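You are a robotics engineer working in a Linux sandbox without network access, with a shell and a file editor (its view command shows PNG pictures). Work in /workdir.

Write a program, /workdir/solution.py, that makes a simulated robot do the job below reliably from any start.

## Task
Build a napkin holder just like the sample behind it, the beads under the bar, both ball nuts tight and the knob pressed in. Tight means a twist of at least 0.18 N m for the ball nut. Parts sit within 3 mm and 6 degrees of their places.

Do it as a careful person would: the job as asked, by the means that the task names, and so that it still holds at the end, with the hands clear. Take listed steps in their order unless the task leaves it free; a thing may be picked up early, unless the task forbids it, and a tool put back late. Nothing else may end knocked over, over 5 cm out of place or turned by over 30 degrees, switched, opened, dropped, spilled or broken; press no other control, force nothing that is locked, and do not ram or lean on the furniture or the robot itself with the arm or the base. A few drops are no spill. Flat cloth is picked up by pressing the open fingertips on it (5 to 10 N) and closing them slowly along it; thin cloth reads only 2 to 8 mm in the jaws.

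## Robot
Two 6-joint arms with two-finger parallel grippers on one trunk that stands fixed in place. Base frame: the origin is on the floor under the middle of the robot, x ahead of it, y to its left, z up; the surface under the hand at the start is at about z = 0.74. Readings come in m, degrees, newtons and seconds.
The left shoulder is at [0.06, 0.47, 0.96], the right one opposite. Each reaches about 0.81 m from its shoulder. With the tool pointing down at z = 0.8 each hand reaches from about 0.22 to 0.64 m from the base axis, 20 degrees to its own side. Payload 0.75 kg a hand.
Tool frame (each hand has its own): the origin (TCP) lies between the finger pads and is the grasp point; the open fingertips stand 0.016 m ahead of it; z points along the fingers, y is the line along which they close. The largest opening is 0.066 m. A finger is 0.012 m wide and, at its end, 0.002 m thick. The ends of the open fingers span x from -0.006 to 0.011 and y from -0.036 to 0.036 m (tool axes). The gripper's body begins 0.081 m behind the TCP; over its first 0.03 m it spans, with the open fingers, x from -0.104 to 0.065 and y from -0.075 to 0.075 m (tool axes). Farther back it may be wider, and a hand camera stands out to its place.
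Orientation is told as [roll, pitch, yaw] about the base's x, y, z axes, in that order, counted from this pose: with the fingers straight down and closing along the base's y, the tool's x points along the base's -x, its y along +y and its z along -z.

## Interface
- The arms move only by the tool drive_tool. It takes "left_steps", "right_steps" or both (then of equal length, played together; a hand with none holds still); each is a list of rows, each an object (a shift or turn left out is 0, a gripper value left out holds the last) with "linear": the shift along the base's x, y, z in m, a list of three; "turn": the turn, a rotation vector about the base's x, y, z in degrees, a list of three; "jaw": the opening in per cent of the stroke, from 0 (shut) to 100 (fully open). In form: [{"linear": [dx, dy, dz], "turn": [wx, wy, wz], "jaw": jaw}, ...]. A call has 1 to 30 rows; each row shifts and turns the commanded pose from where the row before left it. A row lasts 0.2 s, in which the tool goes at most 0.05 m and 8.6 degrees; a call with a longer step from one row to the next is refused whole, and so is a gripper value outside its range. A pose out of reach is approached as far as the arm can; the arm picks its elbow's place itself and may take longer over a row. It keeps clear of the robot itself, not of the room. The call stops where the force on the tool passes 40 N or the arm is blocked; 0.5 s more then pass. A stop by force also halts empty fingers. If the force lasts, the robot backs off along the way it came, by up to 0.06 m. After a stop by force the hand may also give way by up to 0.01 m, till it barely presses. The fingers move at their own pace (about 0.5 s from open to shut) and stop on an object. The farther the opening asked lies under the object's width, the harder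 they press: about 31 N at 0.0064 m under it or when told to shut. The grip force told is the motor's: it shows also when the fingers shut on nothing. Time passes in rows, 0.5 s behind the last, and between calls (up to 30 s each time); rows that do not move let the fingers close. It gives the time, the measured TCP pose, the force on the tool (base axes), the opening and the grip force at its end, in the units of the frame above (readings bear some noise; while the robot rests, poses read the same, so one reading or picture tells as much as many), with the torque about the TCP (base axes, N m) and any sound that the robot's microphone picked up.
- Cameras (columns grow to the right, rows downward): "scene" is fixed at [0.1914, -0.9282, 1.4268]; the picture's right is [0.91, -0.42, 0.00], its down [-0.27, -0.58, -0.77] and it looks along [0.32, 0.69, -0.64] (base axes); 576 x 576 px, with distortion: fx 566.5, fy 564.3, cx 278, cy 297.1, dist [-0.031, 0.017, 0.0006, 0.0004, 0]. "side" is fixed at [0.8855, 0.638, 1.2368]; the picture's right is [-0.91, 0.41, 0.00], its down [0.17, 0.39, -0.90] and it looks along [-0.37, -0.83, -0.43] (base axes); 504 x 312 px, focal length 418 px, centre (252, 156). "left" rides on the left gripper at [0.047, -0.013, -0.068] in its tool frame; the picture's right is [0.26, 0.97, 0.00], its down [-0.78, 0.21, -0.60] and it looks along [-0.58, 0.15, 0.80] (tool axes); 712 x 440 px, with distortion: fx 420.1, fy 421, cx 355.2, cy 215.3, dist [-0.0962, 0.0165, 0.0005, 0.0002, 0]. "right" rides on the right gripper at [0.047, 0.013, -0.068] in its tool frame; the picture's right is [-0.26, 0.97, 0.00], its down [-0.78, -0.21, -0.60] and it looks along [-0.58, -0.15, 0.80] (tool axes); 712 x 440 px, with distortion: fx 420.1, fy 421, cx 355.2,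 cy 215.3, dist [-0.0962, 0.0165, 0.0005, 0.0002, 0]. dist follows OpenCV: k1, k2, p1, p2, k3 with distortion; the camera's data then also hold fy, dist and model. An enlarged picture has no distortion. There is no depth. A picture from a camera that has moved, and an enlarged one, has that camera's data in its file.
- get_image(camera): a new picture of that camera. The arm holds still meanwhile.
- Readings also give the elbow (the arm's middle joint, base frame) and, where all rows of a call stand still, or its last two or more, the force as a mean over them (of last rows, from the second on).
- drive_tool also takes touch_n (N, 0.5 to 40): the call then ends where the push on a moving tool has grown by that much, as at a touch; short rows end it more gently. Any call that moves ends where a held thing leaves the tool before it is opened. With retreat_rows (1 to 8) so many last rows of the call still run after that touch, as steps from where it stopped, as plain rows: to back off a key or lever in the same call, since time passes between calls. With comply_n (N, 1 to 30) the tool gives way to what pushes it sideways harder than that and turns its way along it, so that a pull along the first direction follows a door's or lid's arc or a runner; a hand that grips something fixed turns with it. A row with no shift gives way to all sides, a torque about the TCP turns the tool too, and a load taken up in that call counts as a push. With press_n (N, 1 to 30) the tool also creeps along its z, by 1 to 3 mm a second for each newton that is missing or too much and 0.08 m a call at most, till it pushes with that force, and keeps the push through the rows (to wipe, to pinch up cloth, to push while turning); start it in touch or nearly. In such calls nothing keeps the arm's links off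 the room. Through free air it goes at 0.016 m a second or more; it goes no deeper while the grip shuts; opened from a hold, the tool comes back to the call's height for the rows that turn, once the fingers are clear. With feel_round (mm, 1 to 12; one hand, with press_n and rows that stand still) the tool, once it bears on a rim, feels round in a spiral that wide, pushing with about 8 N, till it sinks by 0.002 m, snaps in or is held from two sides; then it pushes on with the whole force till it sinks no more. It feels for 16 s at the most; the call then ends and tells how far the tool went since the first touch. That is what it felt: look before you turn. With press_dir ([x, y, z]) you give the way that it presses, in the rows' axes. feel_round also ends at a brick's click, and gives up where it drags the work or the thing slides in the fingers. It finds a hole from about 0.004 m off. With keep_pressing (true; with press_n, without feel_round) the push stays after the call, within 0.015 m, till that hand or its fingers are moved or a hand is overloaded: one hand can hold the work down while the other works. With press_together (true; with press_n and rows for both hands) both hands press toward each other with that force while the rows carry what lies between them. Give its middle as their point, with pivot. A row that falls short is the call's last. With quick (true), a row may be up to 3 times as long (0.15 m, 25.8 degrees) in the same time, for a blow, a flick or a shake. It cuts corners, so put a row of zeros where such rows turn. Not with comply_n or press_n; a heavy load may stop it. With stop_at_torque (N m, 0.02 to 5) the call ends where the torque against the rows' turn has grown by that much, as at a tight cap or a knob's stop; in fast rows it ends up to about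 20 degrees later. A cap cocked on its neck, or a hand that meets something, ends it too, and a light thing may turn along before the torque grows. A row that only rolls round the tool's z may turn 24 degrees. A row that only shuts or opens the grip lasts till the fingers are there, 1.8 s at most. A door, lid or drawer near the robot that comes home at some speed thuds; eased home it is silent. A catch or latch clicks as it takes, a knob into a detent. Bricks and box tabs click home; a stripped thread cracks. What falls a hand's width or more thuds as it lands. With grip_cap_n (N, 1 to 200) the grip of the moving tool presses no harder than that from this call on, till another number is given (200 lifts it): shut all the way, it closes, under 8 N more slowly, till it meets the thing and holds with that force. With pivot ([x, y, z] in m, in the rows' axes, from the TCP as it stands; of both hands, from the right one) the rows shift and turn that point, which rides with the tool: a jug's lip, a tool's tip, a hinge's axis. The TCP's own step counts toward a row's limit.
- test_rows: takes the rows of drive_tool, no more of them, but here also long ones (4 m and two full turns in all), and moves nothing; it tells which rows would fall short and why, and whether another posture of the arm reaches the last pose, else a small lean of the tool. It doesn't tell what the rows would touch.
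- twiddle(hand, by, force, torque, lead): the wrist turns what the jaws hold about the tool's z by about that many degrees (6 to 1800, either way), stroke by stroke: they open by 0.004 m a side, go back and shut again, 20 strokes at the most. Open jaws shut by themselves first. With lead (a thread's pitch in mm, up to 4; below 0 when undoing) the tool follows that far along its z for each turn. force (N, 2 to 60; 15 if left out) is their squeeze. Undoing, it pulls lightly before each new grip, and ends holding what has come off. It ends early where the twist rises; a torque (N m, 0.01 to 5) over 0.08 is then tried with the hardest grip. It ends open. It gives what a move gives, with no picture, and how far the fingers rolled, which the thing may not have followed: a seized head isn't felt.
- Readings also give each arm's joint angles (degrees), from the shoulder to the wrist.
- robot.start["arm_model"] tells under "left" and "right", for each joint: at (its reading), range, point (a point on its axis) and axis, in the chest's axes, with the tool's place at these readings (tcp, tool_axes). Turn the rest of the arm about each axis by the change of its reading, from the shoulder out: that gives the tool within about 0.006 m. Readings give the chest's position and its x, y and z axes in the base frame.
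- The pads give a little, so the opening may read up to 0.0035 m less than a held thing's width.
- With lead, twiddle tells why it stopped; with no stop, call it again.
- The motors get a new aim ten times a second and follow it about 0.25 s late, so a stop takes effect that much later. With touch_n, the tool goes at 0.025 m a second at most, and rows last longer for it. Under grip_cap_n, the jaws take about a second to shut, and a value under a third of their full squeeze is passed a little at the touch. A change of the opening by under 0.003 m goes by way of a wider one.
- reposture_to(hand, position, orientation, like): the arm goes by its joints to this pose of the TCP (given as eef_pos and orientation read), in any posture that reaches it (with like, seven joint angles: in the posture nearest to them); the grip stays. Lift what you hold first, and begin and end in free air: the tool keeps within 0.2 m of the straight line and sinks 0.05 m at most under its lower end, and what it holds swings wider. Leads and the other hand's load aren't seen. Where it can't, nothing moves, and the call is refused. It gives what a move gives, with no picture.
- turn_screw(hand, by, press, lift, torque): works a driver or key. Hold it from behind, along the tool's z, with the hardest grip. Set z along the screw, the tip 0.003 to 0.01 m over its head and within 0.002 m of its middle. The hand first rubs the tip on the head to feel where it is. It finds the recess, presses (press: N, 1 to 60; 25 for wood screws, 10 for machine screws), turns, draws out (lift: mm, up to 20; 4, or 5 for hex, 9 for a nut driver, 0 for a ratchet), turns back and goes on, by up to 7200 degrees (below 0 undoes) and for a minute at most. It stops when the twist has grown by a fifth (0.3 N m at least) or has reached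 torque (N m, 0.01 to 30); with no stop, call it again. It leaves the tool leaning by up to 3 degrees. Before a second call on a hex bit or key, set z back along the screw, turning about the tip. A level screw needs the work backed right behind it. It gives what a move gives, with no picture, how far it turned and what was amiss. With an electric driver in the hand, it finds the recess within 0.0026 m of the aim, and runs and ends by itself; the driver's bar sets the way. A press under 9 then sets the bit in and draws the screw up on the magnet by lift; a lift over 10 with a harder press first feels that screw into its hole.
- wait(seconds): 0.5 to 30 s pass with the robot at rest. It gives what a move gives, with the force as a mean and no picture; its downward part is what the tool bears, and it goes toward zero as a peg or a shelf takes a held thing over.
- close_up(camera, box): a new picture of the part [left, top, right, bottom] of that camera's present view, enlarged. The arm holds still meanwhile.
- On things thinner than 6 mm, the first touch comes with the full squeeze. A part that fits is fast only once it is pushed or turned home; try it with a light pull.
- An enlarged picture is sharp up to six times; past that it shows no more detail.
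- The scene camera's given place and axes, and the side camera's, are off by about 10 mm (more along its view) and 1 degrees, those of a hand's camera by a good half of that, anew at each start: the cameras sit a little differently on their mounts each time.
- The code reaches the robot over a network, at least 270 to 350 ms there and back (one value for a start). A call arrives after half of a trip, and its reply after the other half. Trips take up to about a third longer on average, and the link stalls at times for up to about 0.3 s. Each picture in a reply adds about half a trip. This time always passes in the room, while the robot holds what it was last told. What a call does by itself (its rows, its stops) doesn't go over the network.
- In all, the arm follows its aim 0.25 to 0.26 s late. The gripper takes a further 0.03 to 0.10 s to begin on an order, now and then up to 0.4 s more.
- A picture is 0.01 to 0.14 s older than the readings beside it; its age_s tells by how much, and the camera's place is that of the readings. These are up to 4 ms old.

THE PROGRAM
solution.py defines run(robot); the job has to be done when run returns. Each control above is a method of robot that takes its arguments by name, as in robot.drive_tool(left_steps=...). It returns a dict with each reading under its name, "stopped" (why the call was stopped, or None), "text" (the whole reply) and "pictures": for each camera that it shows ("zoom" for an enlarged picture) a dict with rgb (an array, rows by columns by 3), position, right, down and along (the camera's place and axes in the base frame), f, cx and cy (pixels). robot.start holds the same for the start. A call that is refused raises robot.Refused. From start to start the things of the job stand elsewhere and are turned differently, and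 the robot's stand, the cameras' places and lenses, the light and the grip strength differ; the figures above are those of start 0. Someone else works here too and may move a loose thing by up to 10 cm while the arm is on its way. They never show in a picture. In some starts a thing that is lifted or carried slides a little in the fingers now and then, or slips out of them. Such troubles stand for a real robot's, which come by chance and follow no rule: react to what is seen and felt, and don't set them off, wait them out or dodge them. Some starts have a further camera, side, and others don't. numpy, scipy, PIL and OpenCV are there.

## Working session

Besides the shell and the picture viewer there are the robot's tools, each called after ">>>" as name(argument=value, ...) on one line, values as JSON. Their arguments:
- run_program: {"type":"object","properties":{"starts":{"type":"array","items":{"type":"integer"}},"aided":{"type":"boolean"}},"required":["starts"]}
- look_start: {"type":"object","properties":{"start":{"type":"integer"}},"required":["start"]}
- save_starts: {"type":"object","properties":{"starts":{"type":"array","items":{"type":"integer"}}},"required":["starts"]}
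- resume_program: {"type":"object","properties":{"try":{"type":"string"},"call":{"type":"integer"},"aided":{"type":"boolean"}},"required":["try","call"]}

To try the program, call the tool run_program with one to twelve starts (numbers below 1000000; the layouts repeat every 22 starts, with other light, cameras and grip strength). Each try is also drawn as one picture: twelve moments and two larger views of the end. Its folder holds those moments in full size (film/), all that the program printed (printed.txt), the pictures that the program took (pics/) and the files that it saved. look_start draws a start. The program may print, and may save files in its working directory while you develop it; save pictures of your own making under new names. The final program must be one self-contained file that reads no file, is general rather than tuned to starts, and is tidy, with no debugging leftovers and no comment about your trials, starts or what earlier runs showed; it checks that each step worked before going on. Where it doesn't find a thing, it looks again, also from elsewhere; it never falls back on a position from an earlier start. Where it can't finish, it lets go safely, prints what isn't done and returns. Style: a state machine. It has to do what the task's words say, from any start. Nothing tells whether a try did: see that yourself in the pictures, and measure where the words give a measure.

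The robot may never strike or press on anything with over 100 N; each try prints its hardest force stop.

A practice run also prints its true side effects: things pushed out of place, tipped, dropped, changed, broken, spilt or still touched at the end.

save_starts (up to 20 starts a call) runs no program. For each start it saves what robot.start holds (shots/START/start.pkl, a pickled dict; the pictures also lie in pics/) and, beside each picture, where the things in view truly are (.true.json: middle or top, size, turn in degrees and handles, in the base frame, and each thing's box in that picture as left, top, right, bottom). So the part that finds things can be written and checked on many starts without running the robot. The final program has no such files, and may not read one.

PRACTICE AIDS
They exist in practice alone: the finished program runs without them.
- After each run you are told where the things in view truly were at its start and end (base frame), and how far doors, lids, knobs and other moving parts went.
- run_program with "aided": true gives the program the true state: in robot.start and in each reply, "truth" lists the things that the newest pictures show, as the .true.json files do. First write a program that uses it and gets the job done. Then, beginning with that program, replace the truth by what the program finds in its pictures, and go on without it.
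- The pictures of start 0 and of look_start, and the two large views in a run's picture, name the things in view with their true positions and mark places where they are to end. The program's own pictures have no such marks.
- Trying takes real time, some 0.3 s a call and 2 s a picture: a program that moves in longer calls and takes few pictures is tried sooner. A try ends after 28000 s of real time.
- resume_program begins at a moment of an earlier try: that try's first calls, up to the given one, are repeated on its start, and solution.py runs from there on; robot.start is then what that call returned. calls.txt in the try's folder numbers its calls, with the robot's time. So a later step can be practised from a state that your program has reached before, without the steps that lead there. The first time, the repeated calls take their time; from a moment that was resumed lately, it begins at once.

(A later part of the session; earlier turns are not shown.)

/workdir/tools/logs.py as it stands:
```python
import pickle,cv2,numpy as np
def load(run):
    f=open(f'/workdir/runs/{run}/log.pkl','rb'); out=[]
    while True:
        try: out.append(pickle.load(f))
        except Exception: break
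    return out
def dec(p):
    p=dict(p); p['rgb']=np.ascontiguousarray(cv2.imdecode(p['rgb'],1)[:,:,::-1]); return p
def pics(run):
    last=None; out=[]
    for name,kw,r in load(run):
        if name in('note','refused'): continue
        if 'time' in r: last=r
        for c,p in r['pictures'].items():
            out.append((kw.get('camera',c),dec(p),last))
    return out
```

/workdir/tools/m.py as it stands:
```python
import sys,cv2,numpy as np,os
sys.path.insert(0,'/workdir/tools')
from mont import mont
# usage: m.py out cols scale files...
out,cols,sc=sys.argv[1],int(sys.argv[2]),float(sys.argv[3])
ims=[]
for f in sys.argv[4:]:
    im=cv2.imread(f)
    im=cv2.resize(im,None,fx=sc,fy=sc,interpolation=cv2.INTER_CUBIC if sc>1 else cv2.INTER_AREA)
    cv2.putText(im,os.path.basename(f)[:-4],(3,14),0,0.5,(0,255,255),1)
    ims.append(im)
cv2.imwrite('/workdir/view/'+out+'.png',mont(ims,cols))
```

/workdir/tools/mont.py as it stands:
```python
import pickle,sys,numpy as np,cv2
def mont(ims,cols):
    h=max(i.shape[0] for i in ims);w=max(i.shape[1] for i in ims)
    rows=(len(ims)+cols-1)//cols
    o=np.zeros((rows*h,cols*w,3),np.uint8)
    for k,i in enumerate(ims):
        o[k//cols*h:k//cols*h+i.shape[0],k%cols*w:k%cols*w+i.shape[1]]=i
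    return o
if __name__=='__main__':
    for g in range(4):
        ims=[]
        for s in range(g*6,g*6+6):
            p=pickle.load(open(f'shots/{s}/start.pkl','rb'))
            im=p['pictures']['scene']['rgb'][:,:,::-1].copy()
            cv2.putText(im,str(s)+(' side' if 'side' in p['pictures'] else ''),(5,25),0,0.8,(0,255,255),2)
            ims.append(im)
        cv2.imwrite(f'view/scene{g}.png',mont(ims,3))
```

View /workdir/view/a.png

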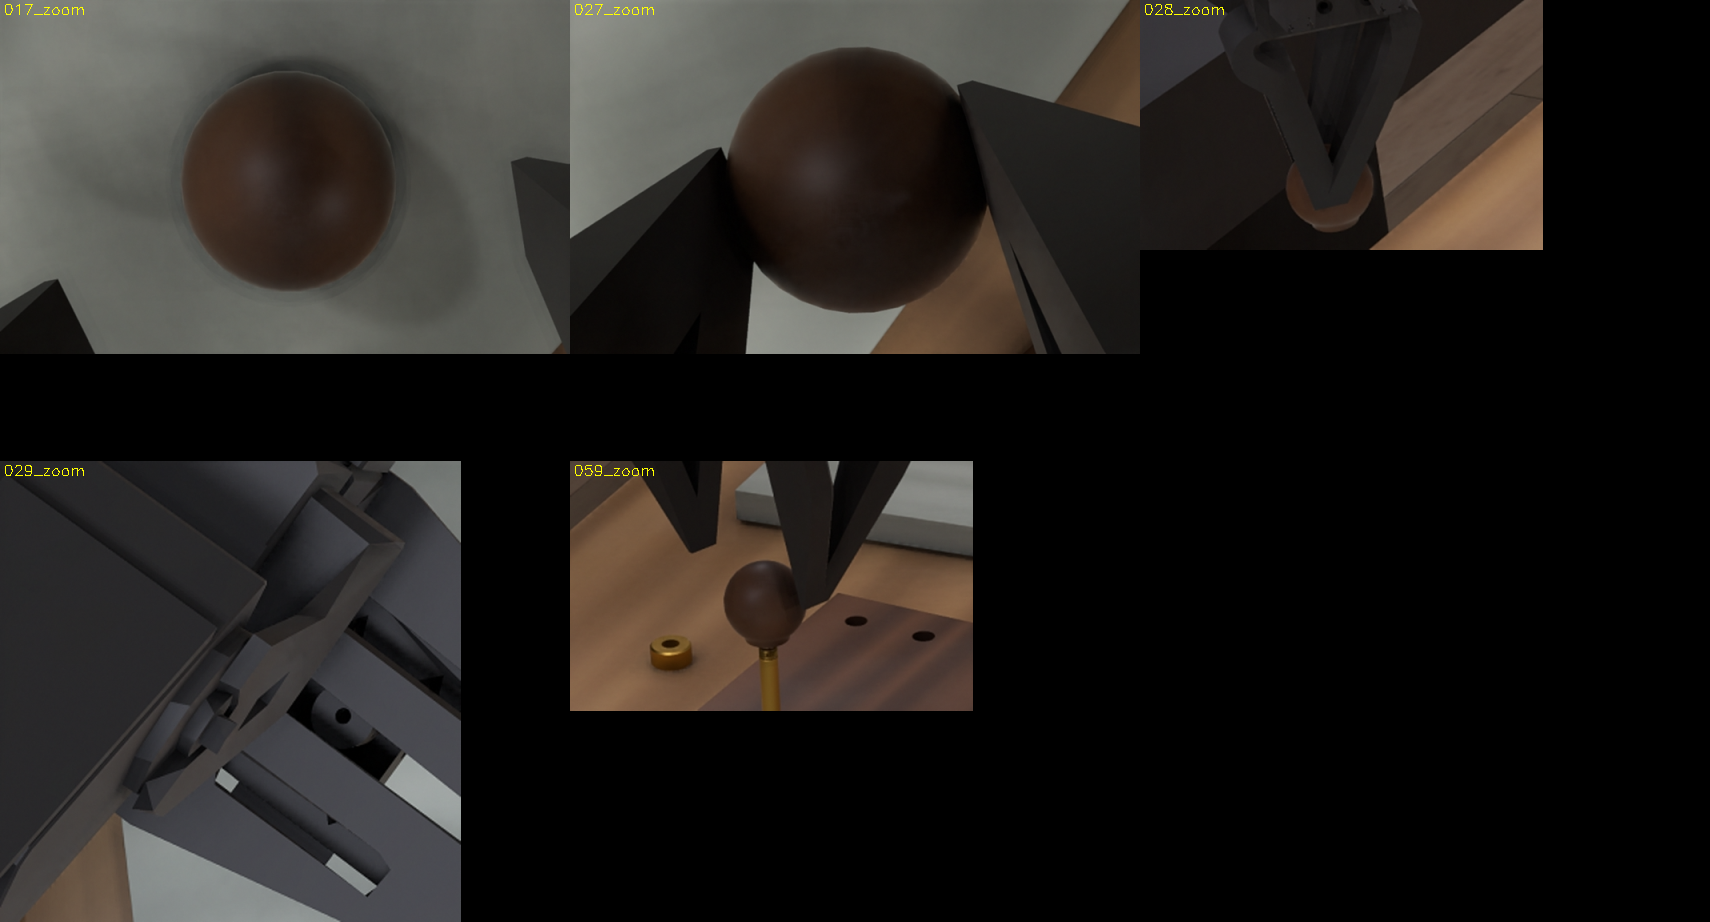

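View /workdir/start0/pics/000_scene.png

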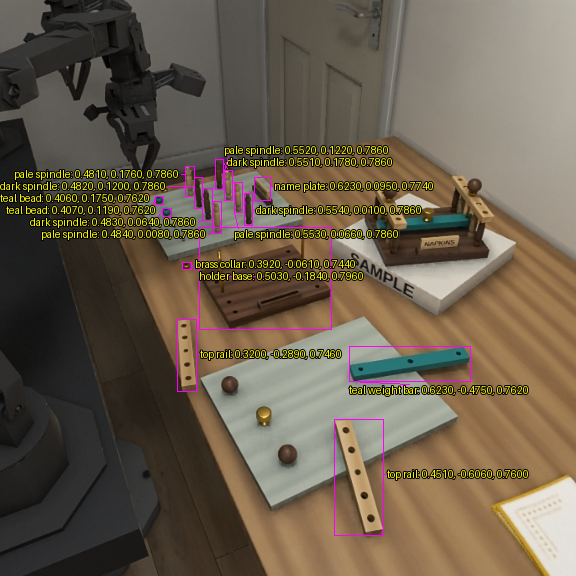

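```bash
cd /workdir; python3 tools/m.py a 4 0.7 runs/011_start50/pics/{031,042,043,044,068,082,083,084,089,103,104,105,127,136,137,138}_zoom.png; cat runs/011_start50/out.txt | cut -c1-170
```

```text
travel [ 0.    0.21 -1.13  0.2  -0.07 -0.01]  t=2
travel [-0.03  0.21 -2.92 -0.15 -0.26 -0.11]  t=5
look 3  [('base', 0.92, 512, 0), ('rack', 0.92, 313, 6)]
travel [0.2  0.17 0.92 0.02 0.   0.07]  t=8
look 5  [('base', 0.97, 578, 1), ('rack', 0.86, 607, 5)]
travel [ 0.32 -0.19  1.23  0.09  0.35  0.02]  t=13
look 7  [('base', 0.94, 529, 3)]
travel [-0.65  0.48  1.2   0.37 -0.19  0.11]  t=18
look 9  [('base', 0.93, 476, 2), ('rack', 0.94, 199, 4)]
travel [ 0.43 -0.54 -1.31  0.37 -0.52  0.32]  t=24
travel [-0.24  0.68 -1.75  0.37  0.35  0.06]  t=26
look 12  [('rack', 0.89, 617, 4)]
travel [ 0.6  -1.24  1.    0.1  -0.27 -0.14]  t=29
look 14  [('rack', 0.91, 558, 2)]
travel [-0.23  0.11  0.95 -0.04 -0.1   0.15]  t=34
look 16  [('base', 0.98, 207, 3), ('rack', 0.88, 668, 9)]
travel [-0.31  0.53  0.33 -0.06  0.1  -0.42]  t=38
look 18  [('base', 0.91, 482, 5)]
travel [ 0.43 -2.9   1.33 -0.98 -0.33  0.31]  t=41
look 20  [('base', 0.97, 472, 2), ('rack', 0.99, 157, 2)]
travel [-1.59  5.61 -5.11  1.24  0.15 -0.17]  t=46
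look 22 prepick [('rack', 0.97, 257, 9)]
find bead 0.91 105 [-0.69 -0.71  1.06 -0.11 -0.1   0.12]
settle 1 calls [-0.12  0.59  0.49 -0.1  -0.23  0.61]
at [ 1.14  0.38 -0.8   0.01 -0.4   0.45]
grip w 17.4 f 21.3 F [ 0.4 -1.5  0.5]  
look 28 gripped []
line [ 1.12 -1.49  2.25 -0.14  0.   -0.05] F [-0.5  0.8 -2.8] w 17.4  
line [ 0.51 -0.33  0.27 -0.11 -0.12 -0.27] F [-0.7  0.6 -3. ] w 17.4  
look 31 lifted [('rack', 0.9, 467, 3)]
inhand 0.89 78 [ 2.49  0.39 -1.26  0.56  2.65  0.02]
travel [-0.52  0.34  0.73  0.03 -0.05  0.55]  t=65
look 36 preplace [('base', 0.96, 208, 2)]
inhand 0.86 79 [-0.18 -0.04  0.43  0.66  0.16 -0.05]
settle 3 calls [ 2.06 -1.06  6.72 -0.05 -0.12 -0.48]
look 41 above [('base', 0.95, 210, 3)]
down [ 1.63 -0.67 93.55] F [ 0.7 -0.2  7.6] w 17.4  [] 
look 43 down [('base', 0.97, 204, 1)]
down [ 1.86 -0.73 45.68] F [ 1.2 -2.3  2.2] w 16.7  [] 
down [ 1.74 -0.28  6.63] F [ 1.  -1.8  1.8] w 16.7  [] 
down [ 1.65 -0.19  1.74] F [ 0.2 -0.3  6.7] w 16.7  [] 
look 47 down [('base', 0.86, 163, 43)]
grip w 29.8 f 0.1 F [ 1.7 -2.  10.3]  
line [ 3.46 -4.16 -0.83 -0.63 -0.76  0.24] F [-0.6  1.1 -2.6] w 30.1  
look 50 after [('base', 0.96, 289, 59)]
travel [-0.92  0.16  1.39 -0.23 -0.   -0.03]  t=91
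look 52 prepick [('rack', 0.89, 116, 16)]
find plate 0.94 70 [-1.19  0.36 -0.72  0.03  0.02  0.31]
settle 3 calls [ 0.79  0.27  1.39  0.19  0.07 -0.3 ]
at [ 2.11 -0.19  1.27  0.13 -0.21 -0.36]
grip w 5.0 f 21.0 F [ 0.3 -1.2  5.6]  
look 60 gripped []
line [-0.83  0.43 -2.03  0.24  0.32 -0.05] F [-0.7  0.2 -3.1] w 5.0  
line [-0.13  0.41  0.13  0.06  0.07 -0.25] F [-0.7  0.5 -2.8] w 5.0  
look 63 lifted [('base', 0.53, 88, 2), ('rack', 0.89, 190, 9)]
inhand 0.95 74 [-0.01  1.54  0.48 -0.23 -0.32  0.35]
travel [ 0.66  0.63  2.96 -0.03 -0.93  0.48]  t=114
travel [ 0.62 -0.56 -1.92 -0.48 -0.25 -0.12]  t=118
look 69 prepick []
find bar 0.94 180 [ 0.65  0.54 -2.17  0.41  0.24 -0.14]
settle 3 calls [-0.27  0.24 -0.07 -0.22  0.64 -0.31]
at [ 1.18  0.94  1.17 -0.16  0.46 -0.29]
grip w 23.5 f 21.0 F [-1.6 -2.5  3.8]  
look 77 gripped []
line [ 0.36  0.22 -0.46 -0.2   0.54 -0.19] F [-0.3 -0.7 -3.8] w 23.5  
line [ 0.01  0.48  0.62  0.15 -0.46 -0.16] F [-0.7 -0.8 -2.9] w 23.5  
look 80 lifted []
inhand 0.94 166 [-1.46 -1.25 -0.06 -1.62  0.41  0.16]
travel [-1.63  1.99  0.86 -0.01  0.18  0.57]  t=141
look 85 preplace [('base', 0.98, 210, 43)]
inhand 0.94 165 [ 0.2  -0.02  0.18  0.25  0.03  0.04]
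settle 3 calls [-0.67 -0.89 -3.32  0.05  0.15 -0.4 ]
look 90 above [('base', 0.98, 207, 24)]
down [-0.04  0.7  77.86] F [0.1 1.  6.6] w 23.5  [] 
look 92 down [('base', 0.99, 210, 15)]
down [ 0.25  1.22 37.98] F [1.7 0.4 5. ] w 23.5  [] 
down [-0.12  1.26  7.53] F [2.2 1.  3.2] w 23.5  [] 
down [-0.39  1.07 -1.15] F [1.9 1.5 2.2] w 23.5  [] 
look 96 down [('base', 0.95, 164, 9)]
grip w 39.3 f 0.0 F [-0.1 -1.9  1.2]  
line [-3.54 -4.24 -9.4  -1.11  0.96 -0.1 ] F [ 0.   0.9 -1.6] w 39.3  
look 99 after [('base', 0.89, 343, 19), ('rack', 0.96, 202, 61)]
travel [-1.97 -1.01 -0.22 -0.13 -0.12  0.09]  t=167
look 101 prepick []
find knob 0.63 27 [ 2.54 -1.97 -0.06  0.05  0.01 -0.  ]
settle 0 calls [ 0.68  0.13  0.14 -0.06 -0.14 -0.09]
at [ 0.42  0.96  0.31 -0.03  0.01 -0.14]
grip w 20.3 f 20.6 F [ 1.6 -0.9  2.9]  
look 106 gripped []
line [ 1.19  1.46  1.57 -0.05  0.13 -0.12] F [ 0.6 -1.4 -3.9] w 20.3  
line [-0.51  0.8   0.72  0.29 -0.04  0.35] F [ 0.  -0.4 -2.8] w 20.3  
look 109 lifted []
inhand 0.38 22 [ 0.11 -0.08  0.02 -0.32 -0.84 -0.  ]
travel [-0.43 -1.88  0.81 -0.25  0.1  -0.02]  t=181
```

View /workdir/view/a.png

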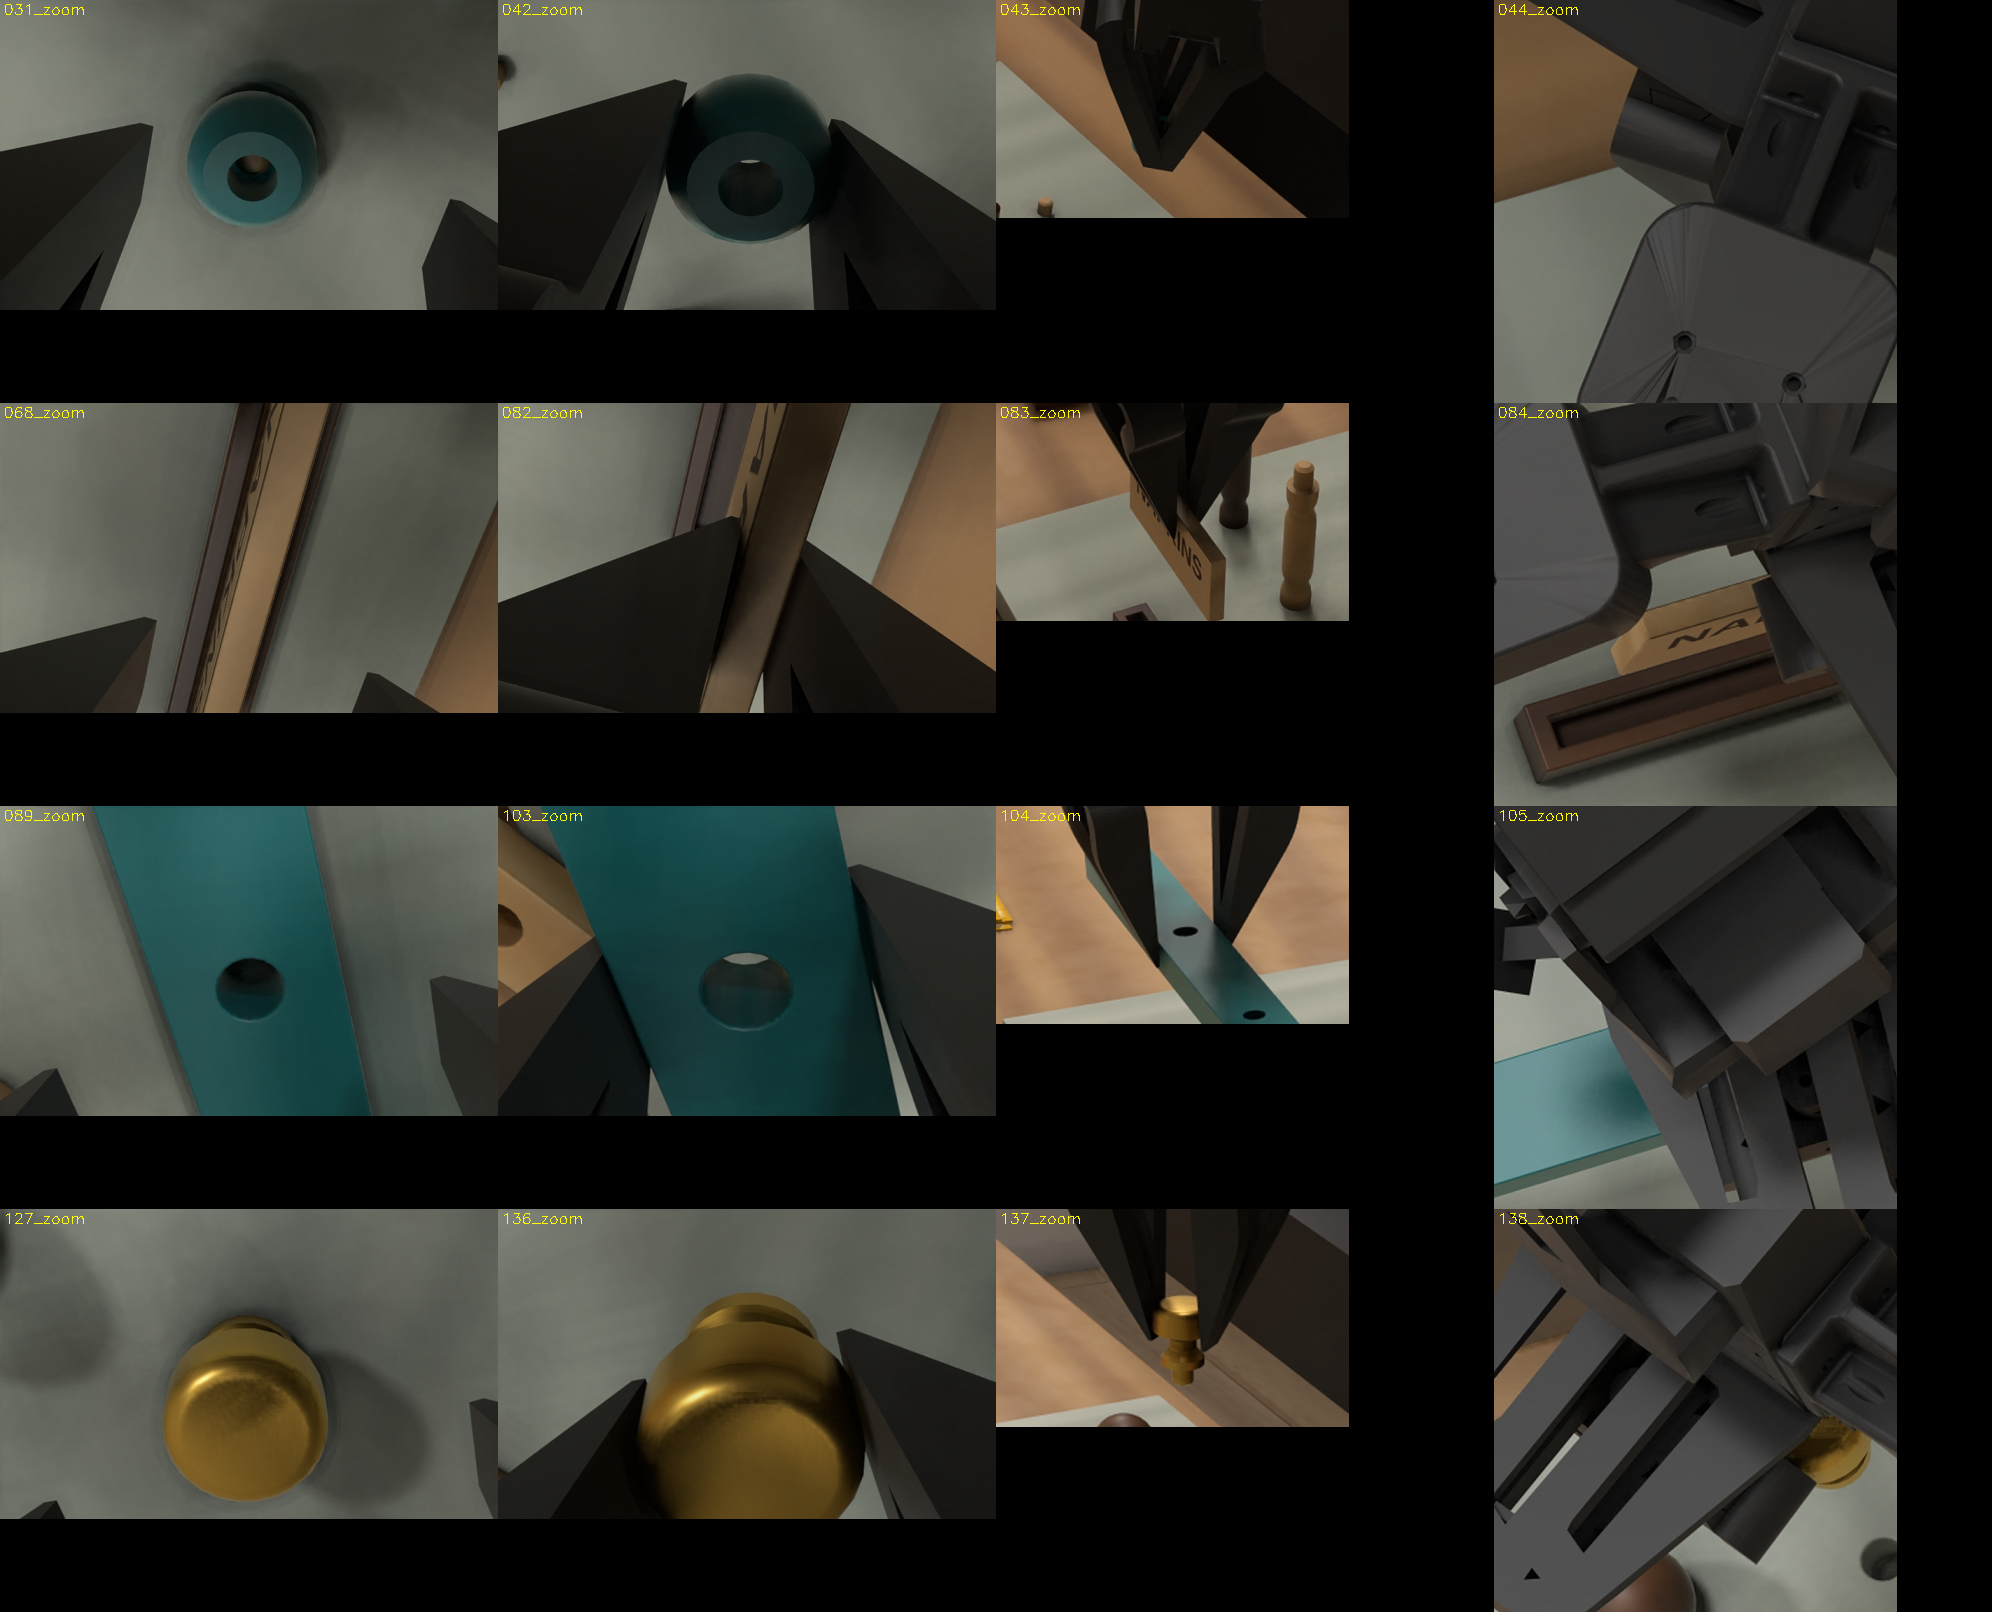

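```bash
cd /workdir; python3 tools/m.py a 2 1.9 runs/011_start50/pics/137_zoom.png runs/011_start28/pics/{028,059}_zoom.png runs/011_start6/pics/045_zoom.png; cat runs/011_start6/out.txt | cut -c1-170
```

```text
travel [-0.1  -0.71 -0.4   0.02  0.06 -0.06]  t=2
travel [-0.88 -0.32 -1.87 -0.56 -0.05 -0.16]  t=5
look 3  [('base', 0.91, 502, 0), ('rack', 0.92, 305, 6)]
travel [-0.04 -0.26 -1.41  0.05 -0.04  0.43]  t=8
look 5  [('base', 0.97, 581, 1), ('rack', 0.86, 612, 6)]
travel [ 0.24  0.6   1.43  0.34 -0.08 -0.11]  t=13
look 7  [('base', 0.94, 522, 1)]
travel [-0.77  1.03 -0.66  0.17 -0.24 -0.06]  t=18
look 9  [('base', 0.94, 464, 2), ('rack', 0.94, 206, 5)]
travel [ 1.32 -0.35  1.44  0.   -0.3   0.19]  t=24
travel [-0.22  0.99 -2.6   0.52  0.06  0.02]  t=26
look 12  [('rack', 0.88, 625, 5)]
travel [ 1.4   0.42  1.67 -0.11 -0.29 -0.27]  t=30
look 14  [('rack', 0.89, 588, 1)]
travel [-0.61 -0.    0.29 -0.15 -0.35  0.3 ]  t=34
look 16  [('base', 0.97, 213, 3), ('rack', 0.89, 664, 10)]
travel [-0.38 -1.47  1.68 -0.01  0.21 -0.29]  t=38
look 18  [('base', 0.91, 497, 5)]
travel [ 2.32 -0.09  0.46 -0.57 -0.16  0.17]  t=41
look 20  [('base', 0.98, 465, 2), ('rack', 0.99, 149, 3)]
travel [ 0.46  1.8  -3.38  0.64 -0.22  0.61]  t=46
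look 22 prepick [('rack', 0.75, 124, 6)]
find spindle 0.85 109 [ 0.55  0.72  0.55 -0.06 -0.04  0.01]
settle 3 calls [-0.02 -0.22  1.03 -0.22  0.1  -0.27]
at [ 1.43 -0.37 -0.39 -0.04 -0.05 -0.36]
grip w 11.7 f 21.6 F [-0.6 -0.3  3.3]  
look 30 gripped []
line [-0.66 -0.67 -0.54  0.22  0.38  0.1 ] F [-0.2 -0.4 -2.4] w 11.7  
line [ 0.81 -0.72  1.99 -0.3  -0.28 -0.4 ] F [-0.1 -0.3 -2.9] w 11.7  
look 33 lifted [('base', 0.86, 276, 17)]
inhand 0.54 98 [ 0.34  1.22 -1.03 -0.67 -0.28  0.4 ]
travel [-1.91 -1.86  0.54 -0.22  0.07  0.3 ]  t=68
look 38 preplace [('base', 0.98, 242, 5)]
inhand 0.75 108 [ 0.29  0.37  1.5   0.87  1.75 -0.26]
settle 1 calls [-0.   -0.22  0.83  0.27 -0.26  0.18]
look 41 above [('base', 0.98, 248, 1)]
down [ 1.67 -2.04 11.19] F [-0.9 -0.3  6. ] w 11.7  [] 
down [ 2.88 -3.01 10.68] F [-0.6  1.5  7.7] w 11.7  [] 
look 44 down [('base', 0.96, 248, 1)]
grip w 25.4 f 0.0 F [1.1 0.  1.9]  
line [-0.89  0.91 -8.66  0.52  0.47 -0.15] F [-0.9  0.9 -2.1] w 25.4  
look 47 after [('base', 0.95, 234, 3)]
travel [ 2.07  1.86  1.19 -0.41 -0.31  0.49]  t=82
settle 3 calls [-0.09 -0.09 -2.44  0.37  0.45  0.87]
look 52 prepress [('base', 0.93, 323, 5)]
press 8 [ 3.2  -3.79  1.69] [ 1.  -2.6  7.7]  [] t 90.6
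press 14 [ 6.75 -7.06  1.35] [ 2.3 -2.1 11.6]  [] t 92.4
press 20 [ 10.23 -10.54   1.25] [ 0.8 -1.4 18.2]  [] t 94.2
press 28 [ 14.76 -15.49  -0.05] [ 0.2 -1.7 23. ]  [] t 96.0
line [  2.49   0.11 -13.55   0.16  -0.18   0.02] F [-0.8  0.9 -1.5] w 0.0  
look 58 after []
travel [0.45 3.23 2.9  0.12 0.1  0.85]  t=102
look 60 prepick [('rack', 0.77, 139, 4)]
find spindle 0.82 97 [-0.09  0.62  0.38  0.1  -0.04  0.04]
settle 1 calls [ 0.02  0.51 -2.2   0.02  0.09 -0.02]
at [ 0.93  0.54  1.01  0.15 -0.13 -0.19]
grip w 11.9 f 22.2 F [ 1.1 -0.1  2.6]  
look 65 gripped []
line [ 1.32 -0.86 -0.6  -0.13 -0.18 -0.18] F [ 0.4  0.6 -2.8] w 11.9  
line [-1.14 -0.48  2.32 -0.18  0.25 -0.11] F [-0.1 -0.6 -2.4] w 11.9  
look 68 lifted [('base', 0.61, 199, 6), ('rack', 0.95, 71, 5)]
inhand 0.68 114 [ 0.37  1.49 -1.39  0.07  0.05  0.12]
travel [-1.12 -1.75  1.75 -0.35 -0.27  0.35]  t=119
look 70 preplace [('base', 0.88, 268, 12)]
inhand 0.65 66 [-0.2  -0.38  2.13 -2.   -0.1   0.63]
settle 3 calls [ 2.42 -4.41  7.55 -0.84 -3.45  0.52]
look 75 above [('base', 0.72, 276, 77)]
down [  7.85 -10.11  22.72] F [-4.   2.1 20. ] w 0.2  [] 
down [  9.47 -12.36  22.  ] F [-2.1  1.2 19.5] w 0.2  [] 
look 78 down [('base', 0.66, 299, 74)]
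grip w 25.3 f 0.0 F [-2.3 -0.8 18.5]  
line [  4.29   4.93 -10.59   0.34   0.87   0.82] F [-0.4 -0.2 -2.1] w 26.0  
look 81 after [('base', 0.87, 371, 154)]
travel [ 1.5   1.71  0.8  -0.2  -0.42  0.18]  t=137
settle 3 calls [ 0.57  0.1  -0.67 -0.07 -0.28  0.48]
look 86 prepress [('base', 0.58, 430, 86)]
press 22 [  3.36  -1.89 -14.61] [ 0.9 -0.9  7.1]  [] t 146.0
line [ 1.91  0.39 -5.56  0.19 -0.21  0.13] F [ 0.   0.  -1.9] w 0.2  
look 89 after [('base', 0.44, 408, 'rej')]
travel [-0.7   2.92  0.8  -0.05  0.22  0.6 ]  t=152
look 91 prepick [('base', 0.81, 80, 7), ('rack', 0.71, 99, 4)]
find spindle 0.82 107 [-0.39  0.44  0.54  0.14 -0.07  0.15]
settle 1 calls [-0.43  0.69 -0.86 -0.01 -0.3  -0.11]
at [-0.15  2.13  0.18  0.19 -0.43 -0.06]
grip w 11.5 f 22.1 F [-2.7  1.7  2.4]  
look 96 gripped []
line [-0.28  0.31  0.26  0.08  0.02 -0.2 ] F [-0.6  0.4 -3.3] w 11.5  
line [-0.7  -0.37  0.79  0.13  0.15 -0.24] F [-0.2 -0.2 -2.5] w 11.5  
look 99 lifted [('base', 0.68, 131, 10)]
inhand 0.77 100 [ 0.53  1.07  0.24 -0.12 -0.45 -0.03]
travel [-1.16 -0.6  -1.06 -0.45 -0.19  0.59]  t=167
look 101 preplace [('base', 0.55, 130, 53)]
inhand 0.75 104 [-0.32 -0.05  0.29  0.34  2.01 -0.13]
settle 3 calls [ 0.56 -1.64  1.54  0.32  0.42 -0.11]
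look 106 above [('base', 0.5, 121, 39)]
down [ 3.06 -4.84 12.16] F [0.1 1.3 6.1] w 11.4  [] 
down [ 4.61 -6.52 12.15] F [-1.7  1.9  9.5] w 11.4  [] 
look 109 down [('base', 0.49, 119, 'rej')]
grip w 25.5 f 0.1 F [ 0.8 -1.   1.4]  
line [-0.88  0.26 -6.    0.43  0.55 -0.05] F [-0.2  0.9 -3. ] w 25.5  
look 112 after [('base', 0.7, 292, 47)]
travel [-0.67  1.78 -2.15  0.09 -0.05  0.48]  t=186
settle 1 calls [0.34 0.46 1.04 0.1  0.19 0.58]
look 115 prepress [('base', 0.39, 350, 'rej')]
press 8 [ 3.87 -3.63  1.33] [0.1 0.4 6.5]  [] t 191.0
press 14 [ 7.54 -7.33  0.81] [ 0.4 -0.6 13.1]  [] t 192.8
press 20 [ 12.14 -10.58   0.43] [ 0.3 -1.  17.6]  [] t 194.6
press 28 [ 18.7  -15.83  -1.27] [ 1.8 -0.8 23.6]  [] t 196.4
line [  1.49  -0.72 -11.31   0.08  -0.19   0.09] F [-0.5  0.3 -2.5] w 6.5  
look 121 after [('base', 0.36, 535, 'rej')]
travel [-1.5  -0.08 -0.58  0.13  0.54  0.09]  t=202
look 123 prepick [('rack', 0.85, 247, 10)]
find spindle 0.84 110 [-0.1   0.1   0.4   0.05 -0.13 -0.03]
settle 0 calls [ 0.29 -0.07  1.41  0.02 -0.44 -0.29]
at [ 0.87  1.11 -0.82  0.24 -0.55  0.1 ]
grip w 11.5 f 22.2 F [ 0.7 -0.7  1. ]  
look 127 gripped []
line [ 0.54 -1.78  1.15 -0.33  0.14 -0.15] F [-1.6 -0.2 -2.4] w 11.5  
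line [ 0.38  0.86  0.47 -0.16 -0.18  0.09] F [-0.8  0.  -3. ] w 11.5  
look 130 lifted [('base', 0.37, 213, 'rej'), ('rack', 0.83, 184, 5)]
inhand 0.78 106 [ 0.62  0.81  0.6   0.37  1.66 -0.14]
travel [-4.53 -0.85 -1.46  0.44 -0.05 -0.21]  t=216
look 132 preplace [('base', 0.51, 158, 38)]
inhand 0.75 106 [-0.29  0.01  0.42  0.1   0.37 -0.03]
settle 3 calls [ 0.16 -0.61 -0.37  0.    0.32  0.56]
look 137 above [('base', 0.44, 151, 'rej')]
down [ 2.38 -2.63 10.77] F [-0.5  0.8  5.9] w 11.5  [] 
down [ 3.41 -4.11 10.57] F [-1.2  3.4 10.2] w 11.5  [] 
look 140 down [('base', 0.49, 168, 'rej')]
grip w 26.5 f 0.1 F [-0.1 -1.1  1.3]  
line [-2.83  3.17 -6.66  0.42  0.67  0.17] F [-0.9  0.6 -3.1] w 26.5  
look 143 after [('base', 0.63, 356, 66)]
travel [ 3.05 -0.14  1.5  -0.25 -0.23 -0.01]  t=235
settle 3 calls [-0.57 -0.85  0.34  0.23  0.11  0.61]
look 148 prepress [('base', 0.42, 328, 'rej')]
press 22 [  1.23  -1.02 -19.69] [ 0.9 -1.1  1.3]  [] t 243.8
line [-1.02  1.87 -7.29  0.31  0.21 -0.06] F [-0.9  0.1 -3.1] w 0.2  
look 151 after [('base', 0.35, 371, 'rej')]
travel [ 1.63  1.66  2.41  0.05 -0.17  0.27]  t=250
travel [-1.02 -0.39 -2.37 -0.42 -0.14  0.69]  t=254
look 154 prepick []
find rail 0.94 200 [-0.21  0.15 -1.46  0.01  0.13 -0.1 ]
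settle 0 calls [ 0.46 -0.22 -0.15 -0.23  0.09 -0.69]
at [-0.1   0.01  0.12 -0.17  0.17 -0.75]
grip w 21.8 f 22.1 F [1.5 0.  7.5]  
look 159 gripped []
line [-3.07  0.23 -0.33  0.06  0.6   0.24] F [ 0.5 -0.3 -3.5] w 21.8  
line [ 4.63  0.92  2.67  0.2  -0.95 -0.33] F [-0.5  0.6 -2.9] w 21.8  
look 162 lifted []
inhand 0.85 184 [-1.26  1.12  0.73  1.14 -0.21 -0.02]
travel [-0.54 -1.56  0.11  0.18 -0.29  0.17]  t=270
```

View /workdir/view/a.png

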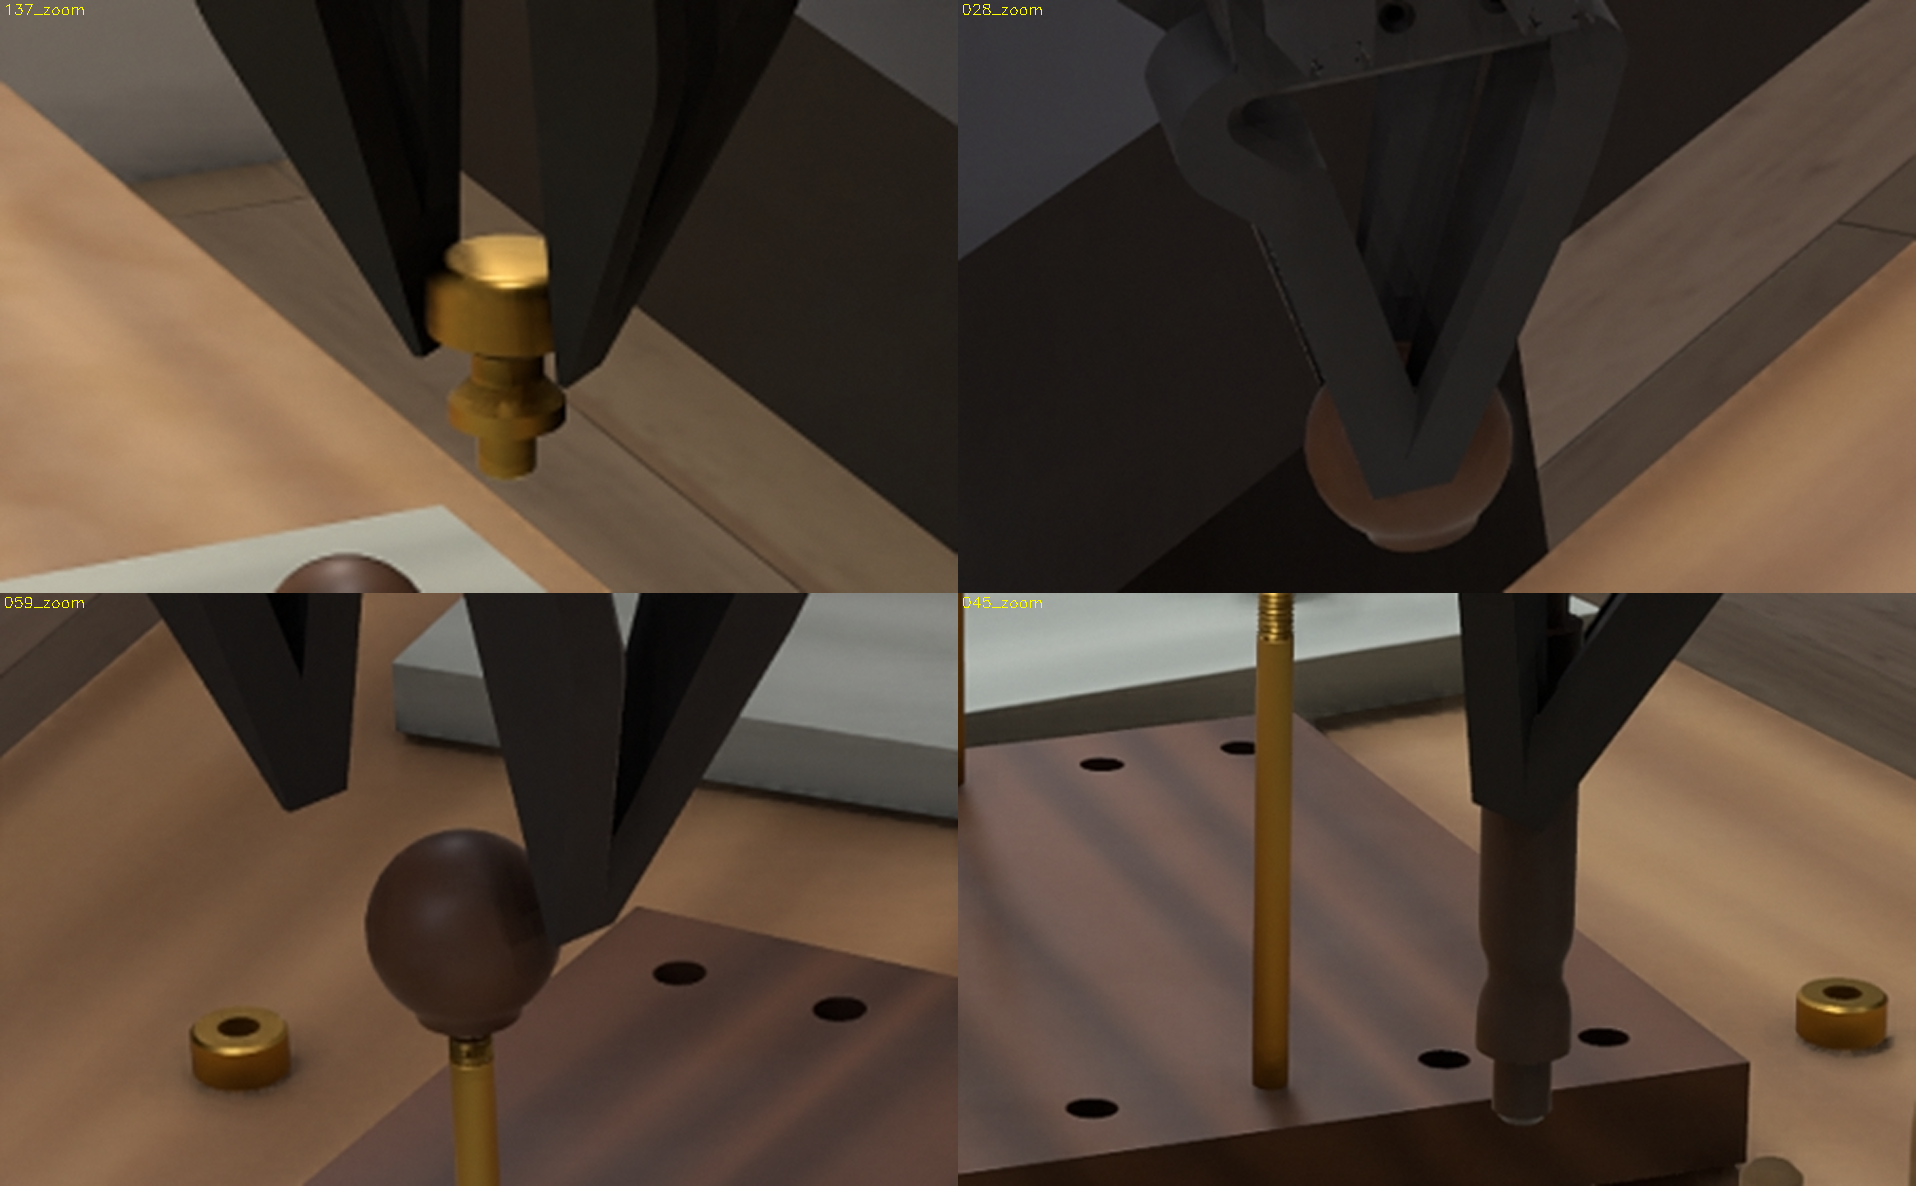

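```bash
cd /workdir; cat tools/truth.py tools/lib.py tools/t_top.py tools/t_sp.py | head -140; ls view | head -80
```

```text
import json,glob
def things(s):
    out={}
    for f in glob.glob(f'/workdir/shots/{s}/pics/*.true.json'):
        for t in json.load(open(f))['things']:
            out[(t['name'],tuple(t['centre']))]=t
    return list(out.values())
if __name__=='__main__':
    names=set()
    for s in range(24):
        T=things(s)
        names|={t['name'] for t in T}
        o=[]
        for n,a in [('holder base','B'),('name plate','P'),('teal weight bar','W'),('top rail','R'),('brass collar','C')]:
            for t in T:
                if t['name']==n: o.append(f"{a}({t['centre'][0]:.3f},{t['centre'][1]:.3f},{t['centre'][2]:.3f},{t['yaw']:.0f}"+(f",t{t['tilt']}" if t['tilt'] else '')+')')
        print(s,' '.join(o))
    print(names)
    for s in range(24):
        for t in things(s):
            if t['name'] not in ('holder base','name plate','teal weight bar','top rail','brass collar','teal bead','dark spindle','pale spindle'): print(s,t)
import sys,time,os
sys.path.insert(0,'/workdir/tools')
from logs import *; from mont import mont
for _f in sorted(os.listdir('/workdir/src')):
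    if _f[1]=='_' and _f.endswith('.py'): exec(compile(open('/workdir/src/'+_f).read(),_f,'exec'))
np.set_printoptions(linewidth=170,suppress=True,precision=3)
U6=np.array([1e3,1e3,1e3,1/DEG,1/DEG,1/DEG])
def draw(view,members,T,others=(),im=None,col=(0,255,0),sc=2,gamma=0.6):
    if im is None:
        im=cv2.resize(view.rgb[:,:,::-1],None,fx=sc,fy=sc,interpolation=cv2.INTER_CUBIC); im=np.ascontiguousarray((255*(im/255.)**gamma).astype(np.uint8))
    P,N,s,o=contour(view,members,T,others,3.0)
    if len(P):
        for p in view.project(apply(T,P)): cv2.circle(im,tuple(np.round(((p+.5)*sc-.5)*16).astype(int).tolist()),int(10*max(1,sc/2)),col,-1,cv2.LINE_AA,4)
    return im
def reading(r,h): return pose(r[h+'_eef_pos'],Rotation.from_euler('xyz',r[h+'_orientation'],degrees=True).as_matrix()@TOOL_DOWN)
from scipy.spatial import cKDTree
def dense(view,members,T):
    eye=apply(inv(T),view.T[:3,3]); Ps=[];Ns=[]
    for sh,M in members:
        P,N,_=sh.outline(apply(inv(M),eye)); Ps.append(apply(M,P)); Ns.append(N@M[:3,:3].T)
    P=np.vstack(Ps); N=unit(((np.vstack(Ns)@T[:3,:3].T)@view.T[:3,:3])[:,:2])
    return view.project(apply(T,P)),N
def fit_params(make,G,keys,data,iters=4,reach=3,eps=5e-5,verbose=True):
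    """data: list of [view,T,cov,others,extra]; make(G,extra)->members"""
    G=dict(G)
    for it in range(iters):
        A=np.eye(len(keys))/0.003**2; b=np.zeros(len(keys)); sup=[]
        cache={}
        for d in data:
            view,T,cov,others,ex=d
            key=repr(ex)
            if key not in cache: cache[key]=(make(G,ex),[make({**G,k:G[k]+eps},ex) for k in keys])
            mem,alts=cache[key]
            f=refine(view,mem,T,T,cov,others,(reach,3),3.0); d[1]=T=f.T; sup.append(f.support)
            P,N,S,_=contour(view,mem,T,others,3.0)
            if len(P)<6: continue
            px,J=pixel_rates(view,T,P,N); off,bel=edge_candidates(view,px,N,S,reach)
            like=bel*np.exp(-.5*(off/(reach*.5))**2); tot=like.sum(1); w=tot/(tot+.15); r=(like*off).sum(1)/(tot+1e-9)
            Jg=[]
            for m in alts:
                q,n=dense(view,m,T)
                i=cKDTree(np.c_[q,n*6]).query(np.c_[px,N*6])[1]
                dd=((q[i]-px)*n[i]).sum(1); dd[np.abs(dd)>1.5]=0
                Jg.append(dd/eps)
            Jg=np.array(Jg).T
            Hpp=(J*w[:,None]).T@J+np.linalg.inv(cov); Hpg=(J*w[:,None]).T@Jg
            A+=(Jg*w[:,None]).T@Jg-Hpg.T@np.linalg.solve(Hpp,Hpg)
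            b+=Jg.T@(w*r)-Hpg.T@np.linalg.solve(Hpp,J.T@(w*r))
        x=np.linalg.solve(A,b)
        for k,v in zip(keys,x): G[k]+=v
        if verbose and it in(0,iters-1): print('sup %.3f'%np.mean(sup),' '.join('%s=%.2f'%(k,G[k]*1e3) for k in keys))
    return G
def darkmask(v):
    return cv2.dilate((cv2.morphologyEx(((v.smooth.max(2)<45)&(np.ptp(v.smooth,axis=2)<9)).astype(np.uint8),cv2.MORPH_OPEN,np.ones((15,15)))),np.ones((7,7)))>0
def topview(v,z,x0,x1,y0,y1,res):
    xs=np.arange(x1,x0,-res); ys=np.arange(y1,y0,-res)
    X,Y=np.meshgrid(xs,ys,indexing='ij')
    px=v.project(np.c_[X.ravel(),Y.ravel(),np.full(X.size,z)]).reshape(*X.shape,2).astype(np.float32)
    return cv2.remap(v.rgb[:,:,::-1].copy(),px[...,0],px[...,1],cv2.INTER_CUBIC)
def rawview(f):
    import json
    j=json.load(open(f+'.json')); j['rgb']=cv2.imread(f+'.png')[:,:,::-1]; return View(j)
from t_pnp import *
from truth import things
G.update(x=.080,y1=.031,y2=.060,r=.0039,rr=.00265,h=.0922,sx=.0399,sy=-.070,sw=.0074,sh=.0117,ix=.0355,iw=.0035)
sh=base_shape(G); ims=[]
for s in range(22):
    st=pickle.load(open(f'/workdir/shots/{s}/start.pkl','rb')); v=View(st['pictures']['scene'])
    tr=[t for t in things(s) if t['name']=='holder base'][0]
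    B=pose((tr['centre'][0],tr['centre'][1],0.758),rot_z(tr['yaw']*DEG))
    f=locate(v,[(sh,np.eye(4))],B,spread(0.008,.7,v.T[:3,3],B)); v.T=B@inv(f.T)@v.T
    im=topview(v,.756,0.2,0.95,-0.72,0.45,.002)
    for c,col in(((.06,.47),(0,0,255)),((.06,-.47),(255,0,0))):
        for r in (.59,.70): cv2.circle(im,(int((.45-c[1])/.002),int((.95-c[0])/.002)),int(r/.002),col,1)
    cv2.putText(im,str(s),(5,25),0,0.8,(0,255,255),2); ims.append(im)
    if s==6: 
        im=topview(v,.756,0.25,0.6,-0.55,0.4,.0006); cv2.imwrite('/workdir/view/c.png',im)
cv2.imwrite('/workdir/view/a.png',mont(ims[:12],3)); cv2.imwrite('/workdir/view/b.png',mont(ims[12:],3))
from lib import *
from truth import things
def spindle(g):
    R,r=g['R'],g['r']
    prof=[(R-.001,0),(R,.0015),(R,g['a']),(g['n'],g['b']),(R,g['c']),(g['Rm'],.030),(R,g['d']),(g['n'],g['e']),(R,g['f']),(R,g['h']-.0015),(R-.001,g['h'])]
    s=Shape().round(prof).round([(r,g['h']),(r,g['t']-.001),(r-.001,g['t'])])
    s.circle((0,0,g['h']),R-.0007,n=16).circle((0,0,g['t']),r-.0007,n=12).circle((0,0,0.0003),R-.0004,facing=-1,n=16)
    return s.post(g['n'],0,g['h']).post(R-.0005,g['c'],g['d']).post(R-.0005,0,g['a']).post(R-.0005,g['f'],g['h']).post(r-.0003,g['h'],g['t'])
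G=dict(R=.0065,r=.0037,a=.006,b=.010,c=.016,d=.044,e=.050,f=.054,h=.060,t=.070,n=.005,Rm=.0065,x1=-.030,x2=.040,y1=.028,y2=.084,tx=.150,ty=.120)
def make(g,_):
    sp=spindle(g)
    return [(Shape().box((-g['tx'],-g['ty'],-.016),(g['tx'],g['ty'],0),bottom=False,step=.004),np.eye(4))]+[(sp,pose((x,k*y,0))) for x in (g['x1'],g['x2']) for y in (g['y1'],g['y2']) for k in (-1,1)]
def tray_truth(s):
    T=[t for t in things(s) if 'spindle' in t['name']]
    c=np.mean([t['centre'] for t in T],0); P=np.array([t['centre'] for t in T])[:,:2]-c[:2]
    u=np.linalg.svd(P)[2][1]; u=u*np.sign(u[0]); R=rot_z(math.atan2(u[1],u[0]))
    return pose(vec(c[0],c[1],.756)-R[:,0]*.005,R)
if __name__=='__main__':
    data=[]
    for s in (0,1,6,8):
        T=tray_truth(s)
        for c,p,r in pics(f'005_start{s}')[31:47:2]:
            v=View(p); v.blind=darkmask(v)
            f=locate(v,make(G,0),T,spread(.008,2.5,v.T[:3,3],T)); print('%.2f'%f.support,end=' ')
            if f.support>.5: data.append([v,f.T,spread(.02,3),(),0])
    T=tray_truth(0)
    for n in ('003','007'):
        v=rawview(f'/workdir/runs/003_start0/pics/{n}_zoom')
        f=locate(v,make(G,0),T,spread(.012,1.2,v.T[:3,3],T)); print('%.2f'%f.support,end=' ')
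        data.append([v,f.T,spread(.02,3),(),0])
    G=fit_params(make,G,[k for k in G if k not in('tx','ty')],data,iters=5)
    cv2.imwrite('/workdir/view/a.png',mont([draw(d[0],make(G,0),d[1],sc=2)[:900,:1150] for d in data[-2:-1]+data[:1]],1))
005_start0.png
005_start1.png
005_start6.png
005_start8.png
a.png
b.png
c.png
scene0.png
scene1.png
scene2.png
scene3.png
```

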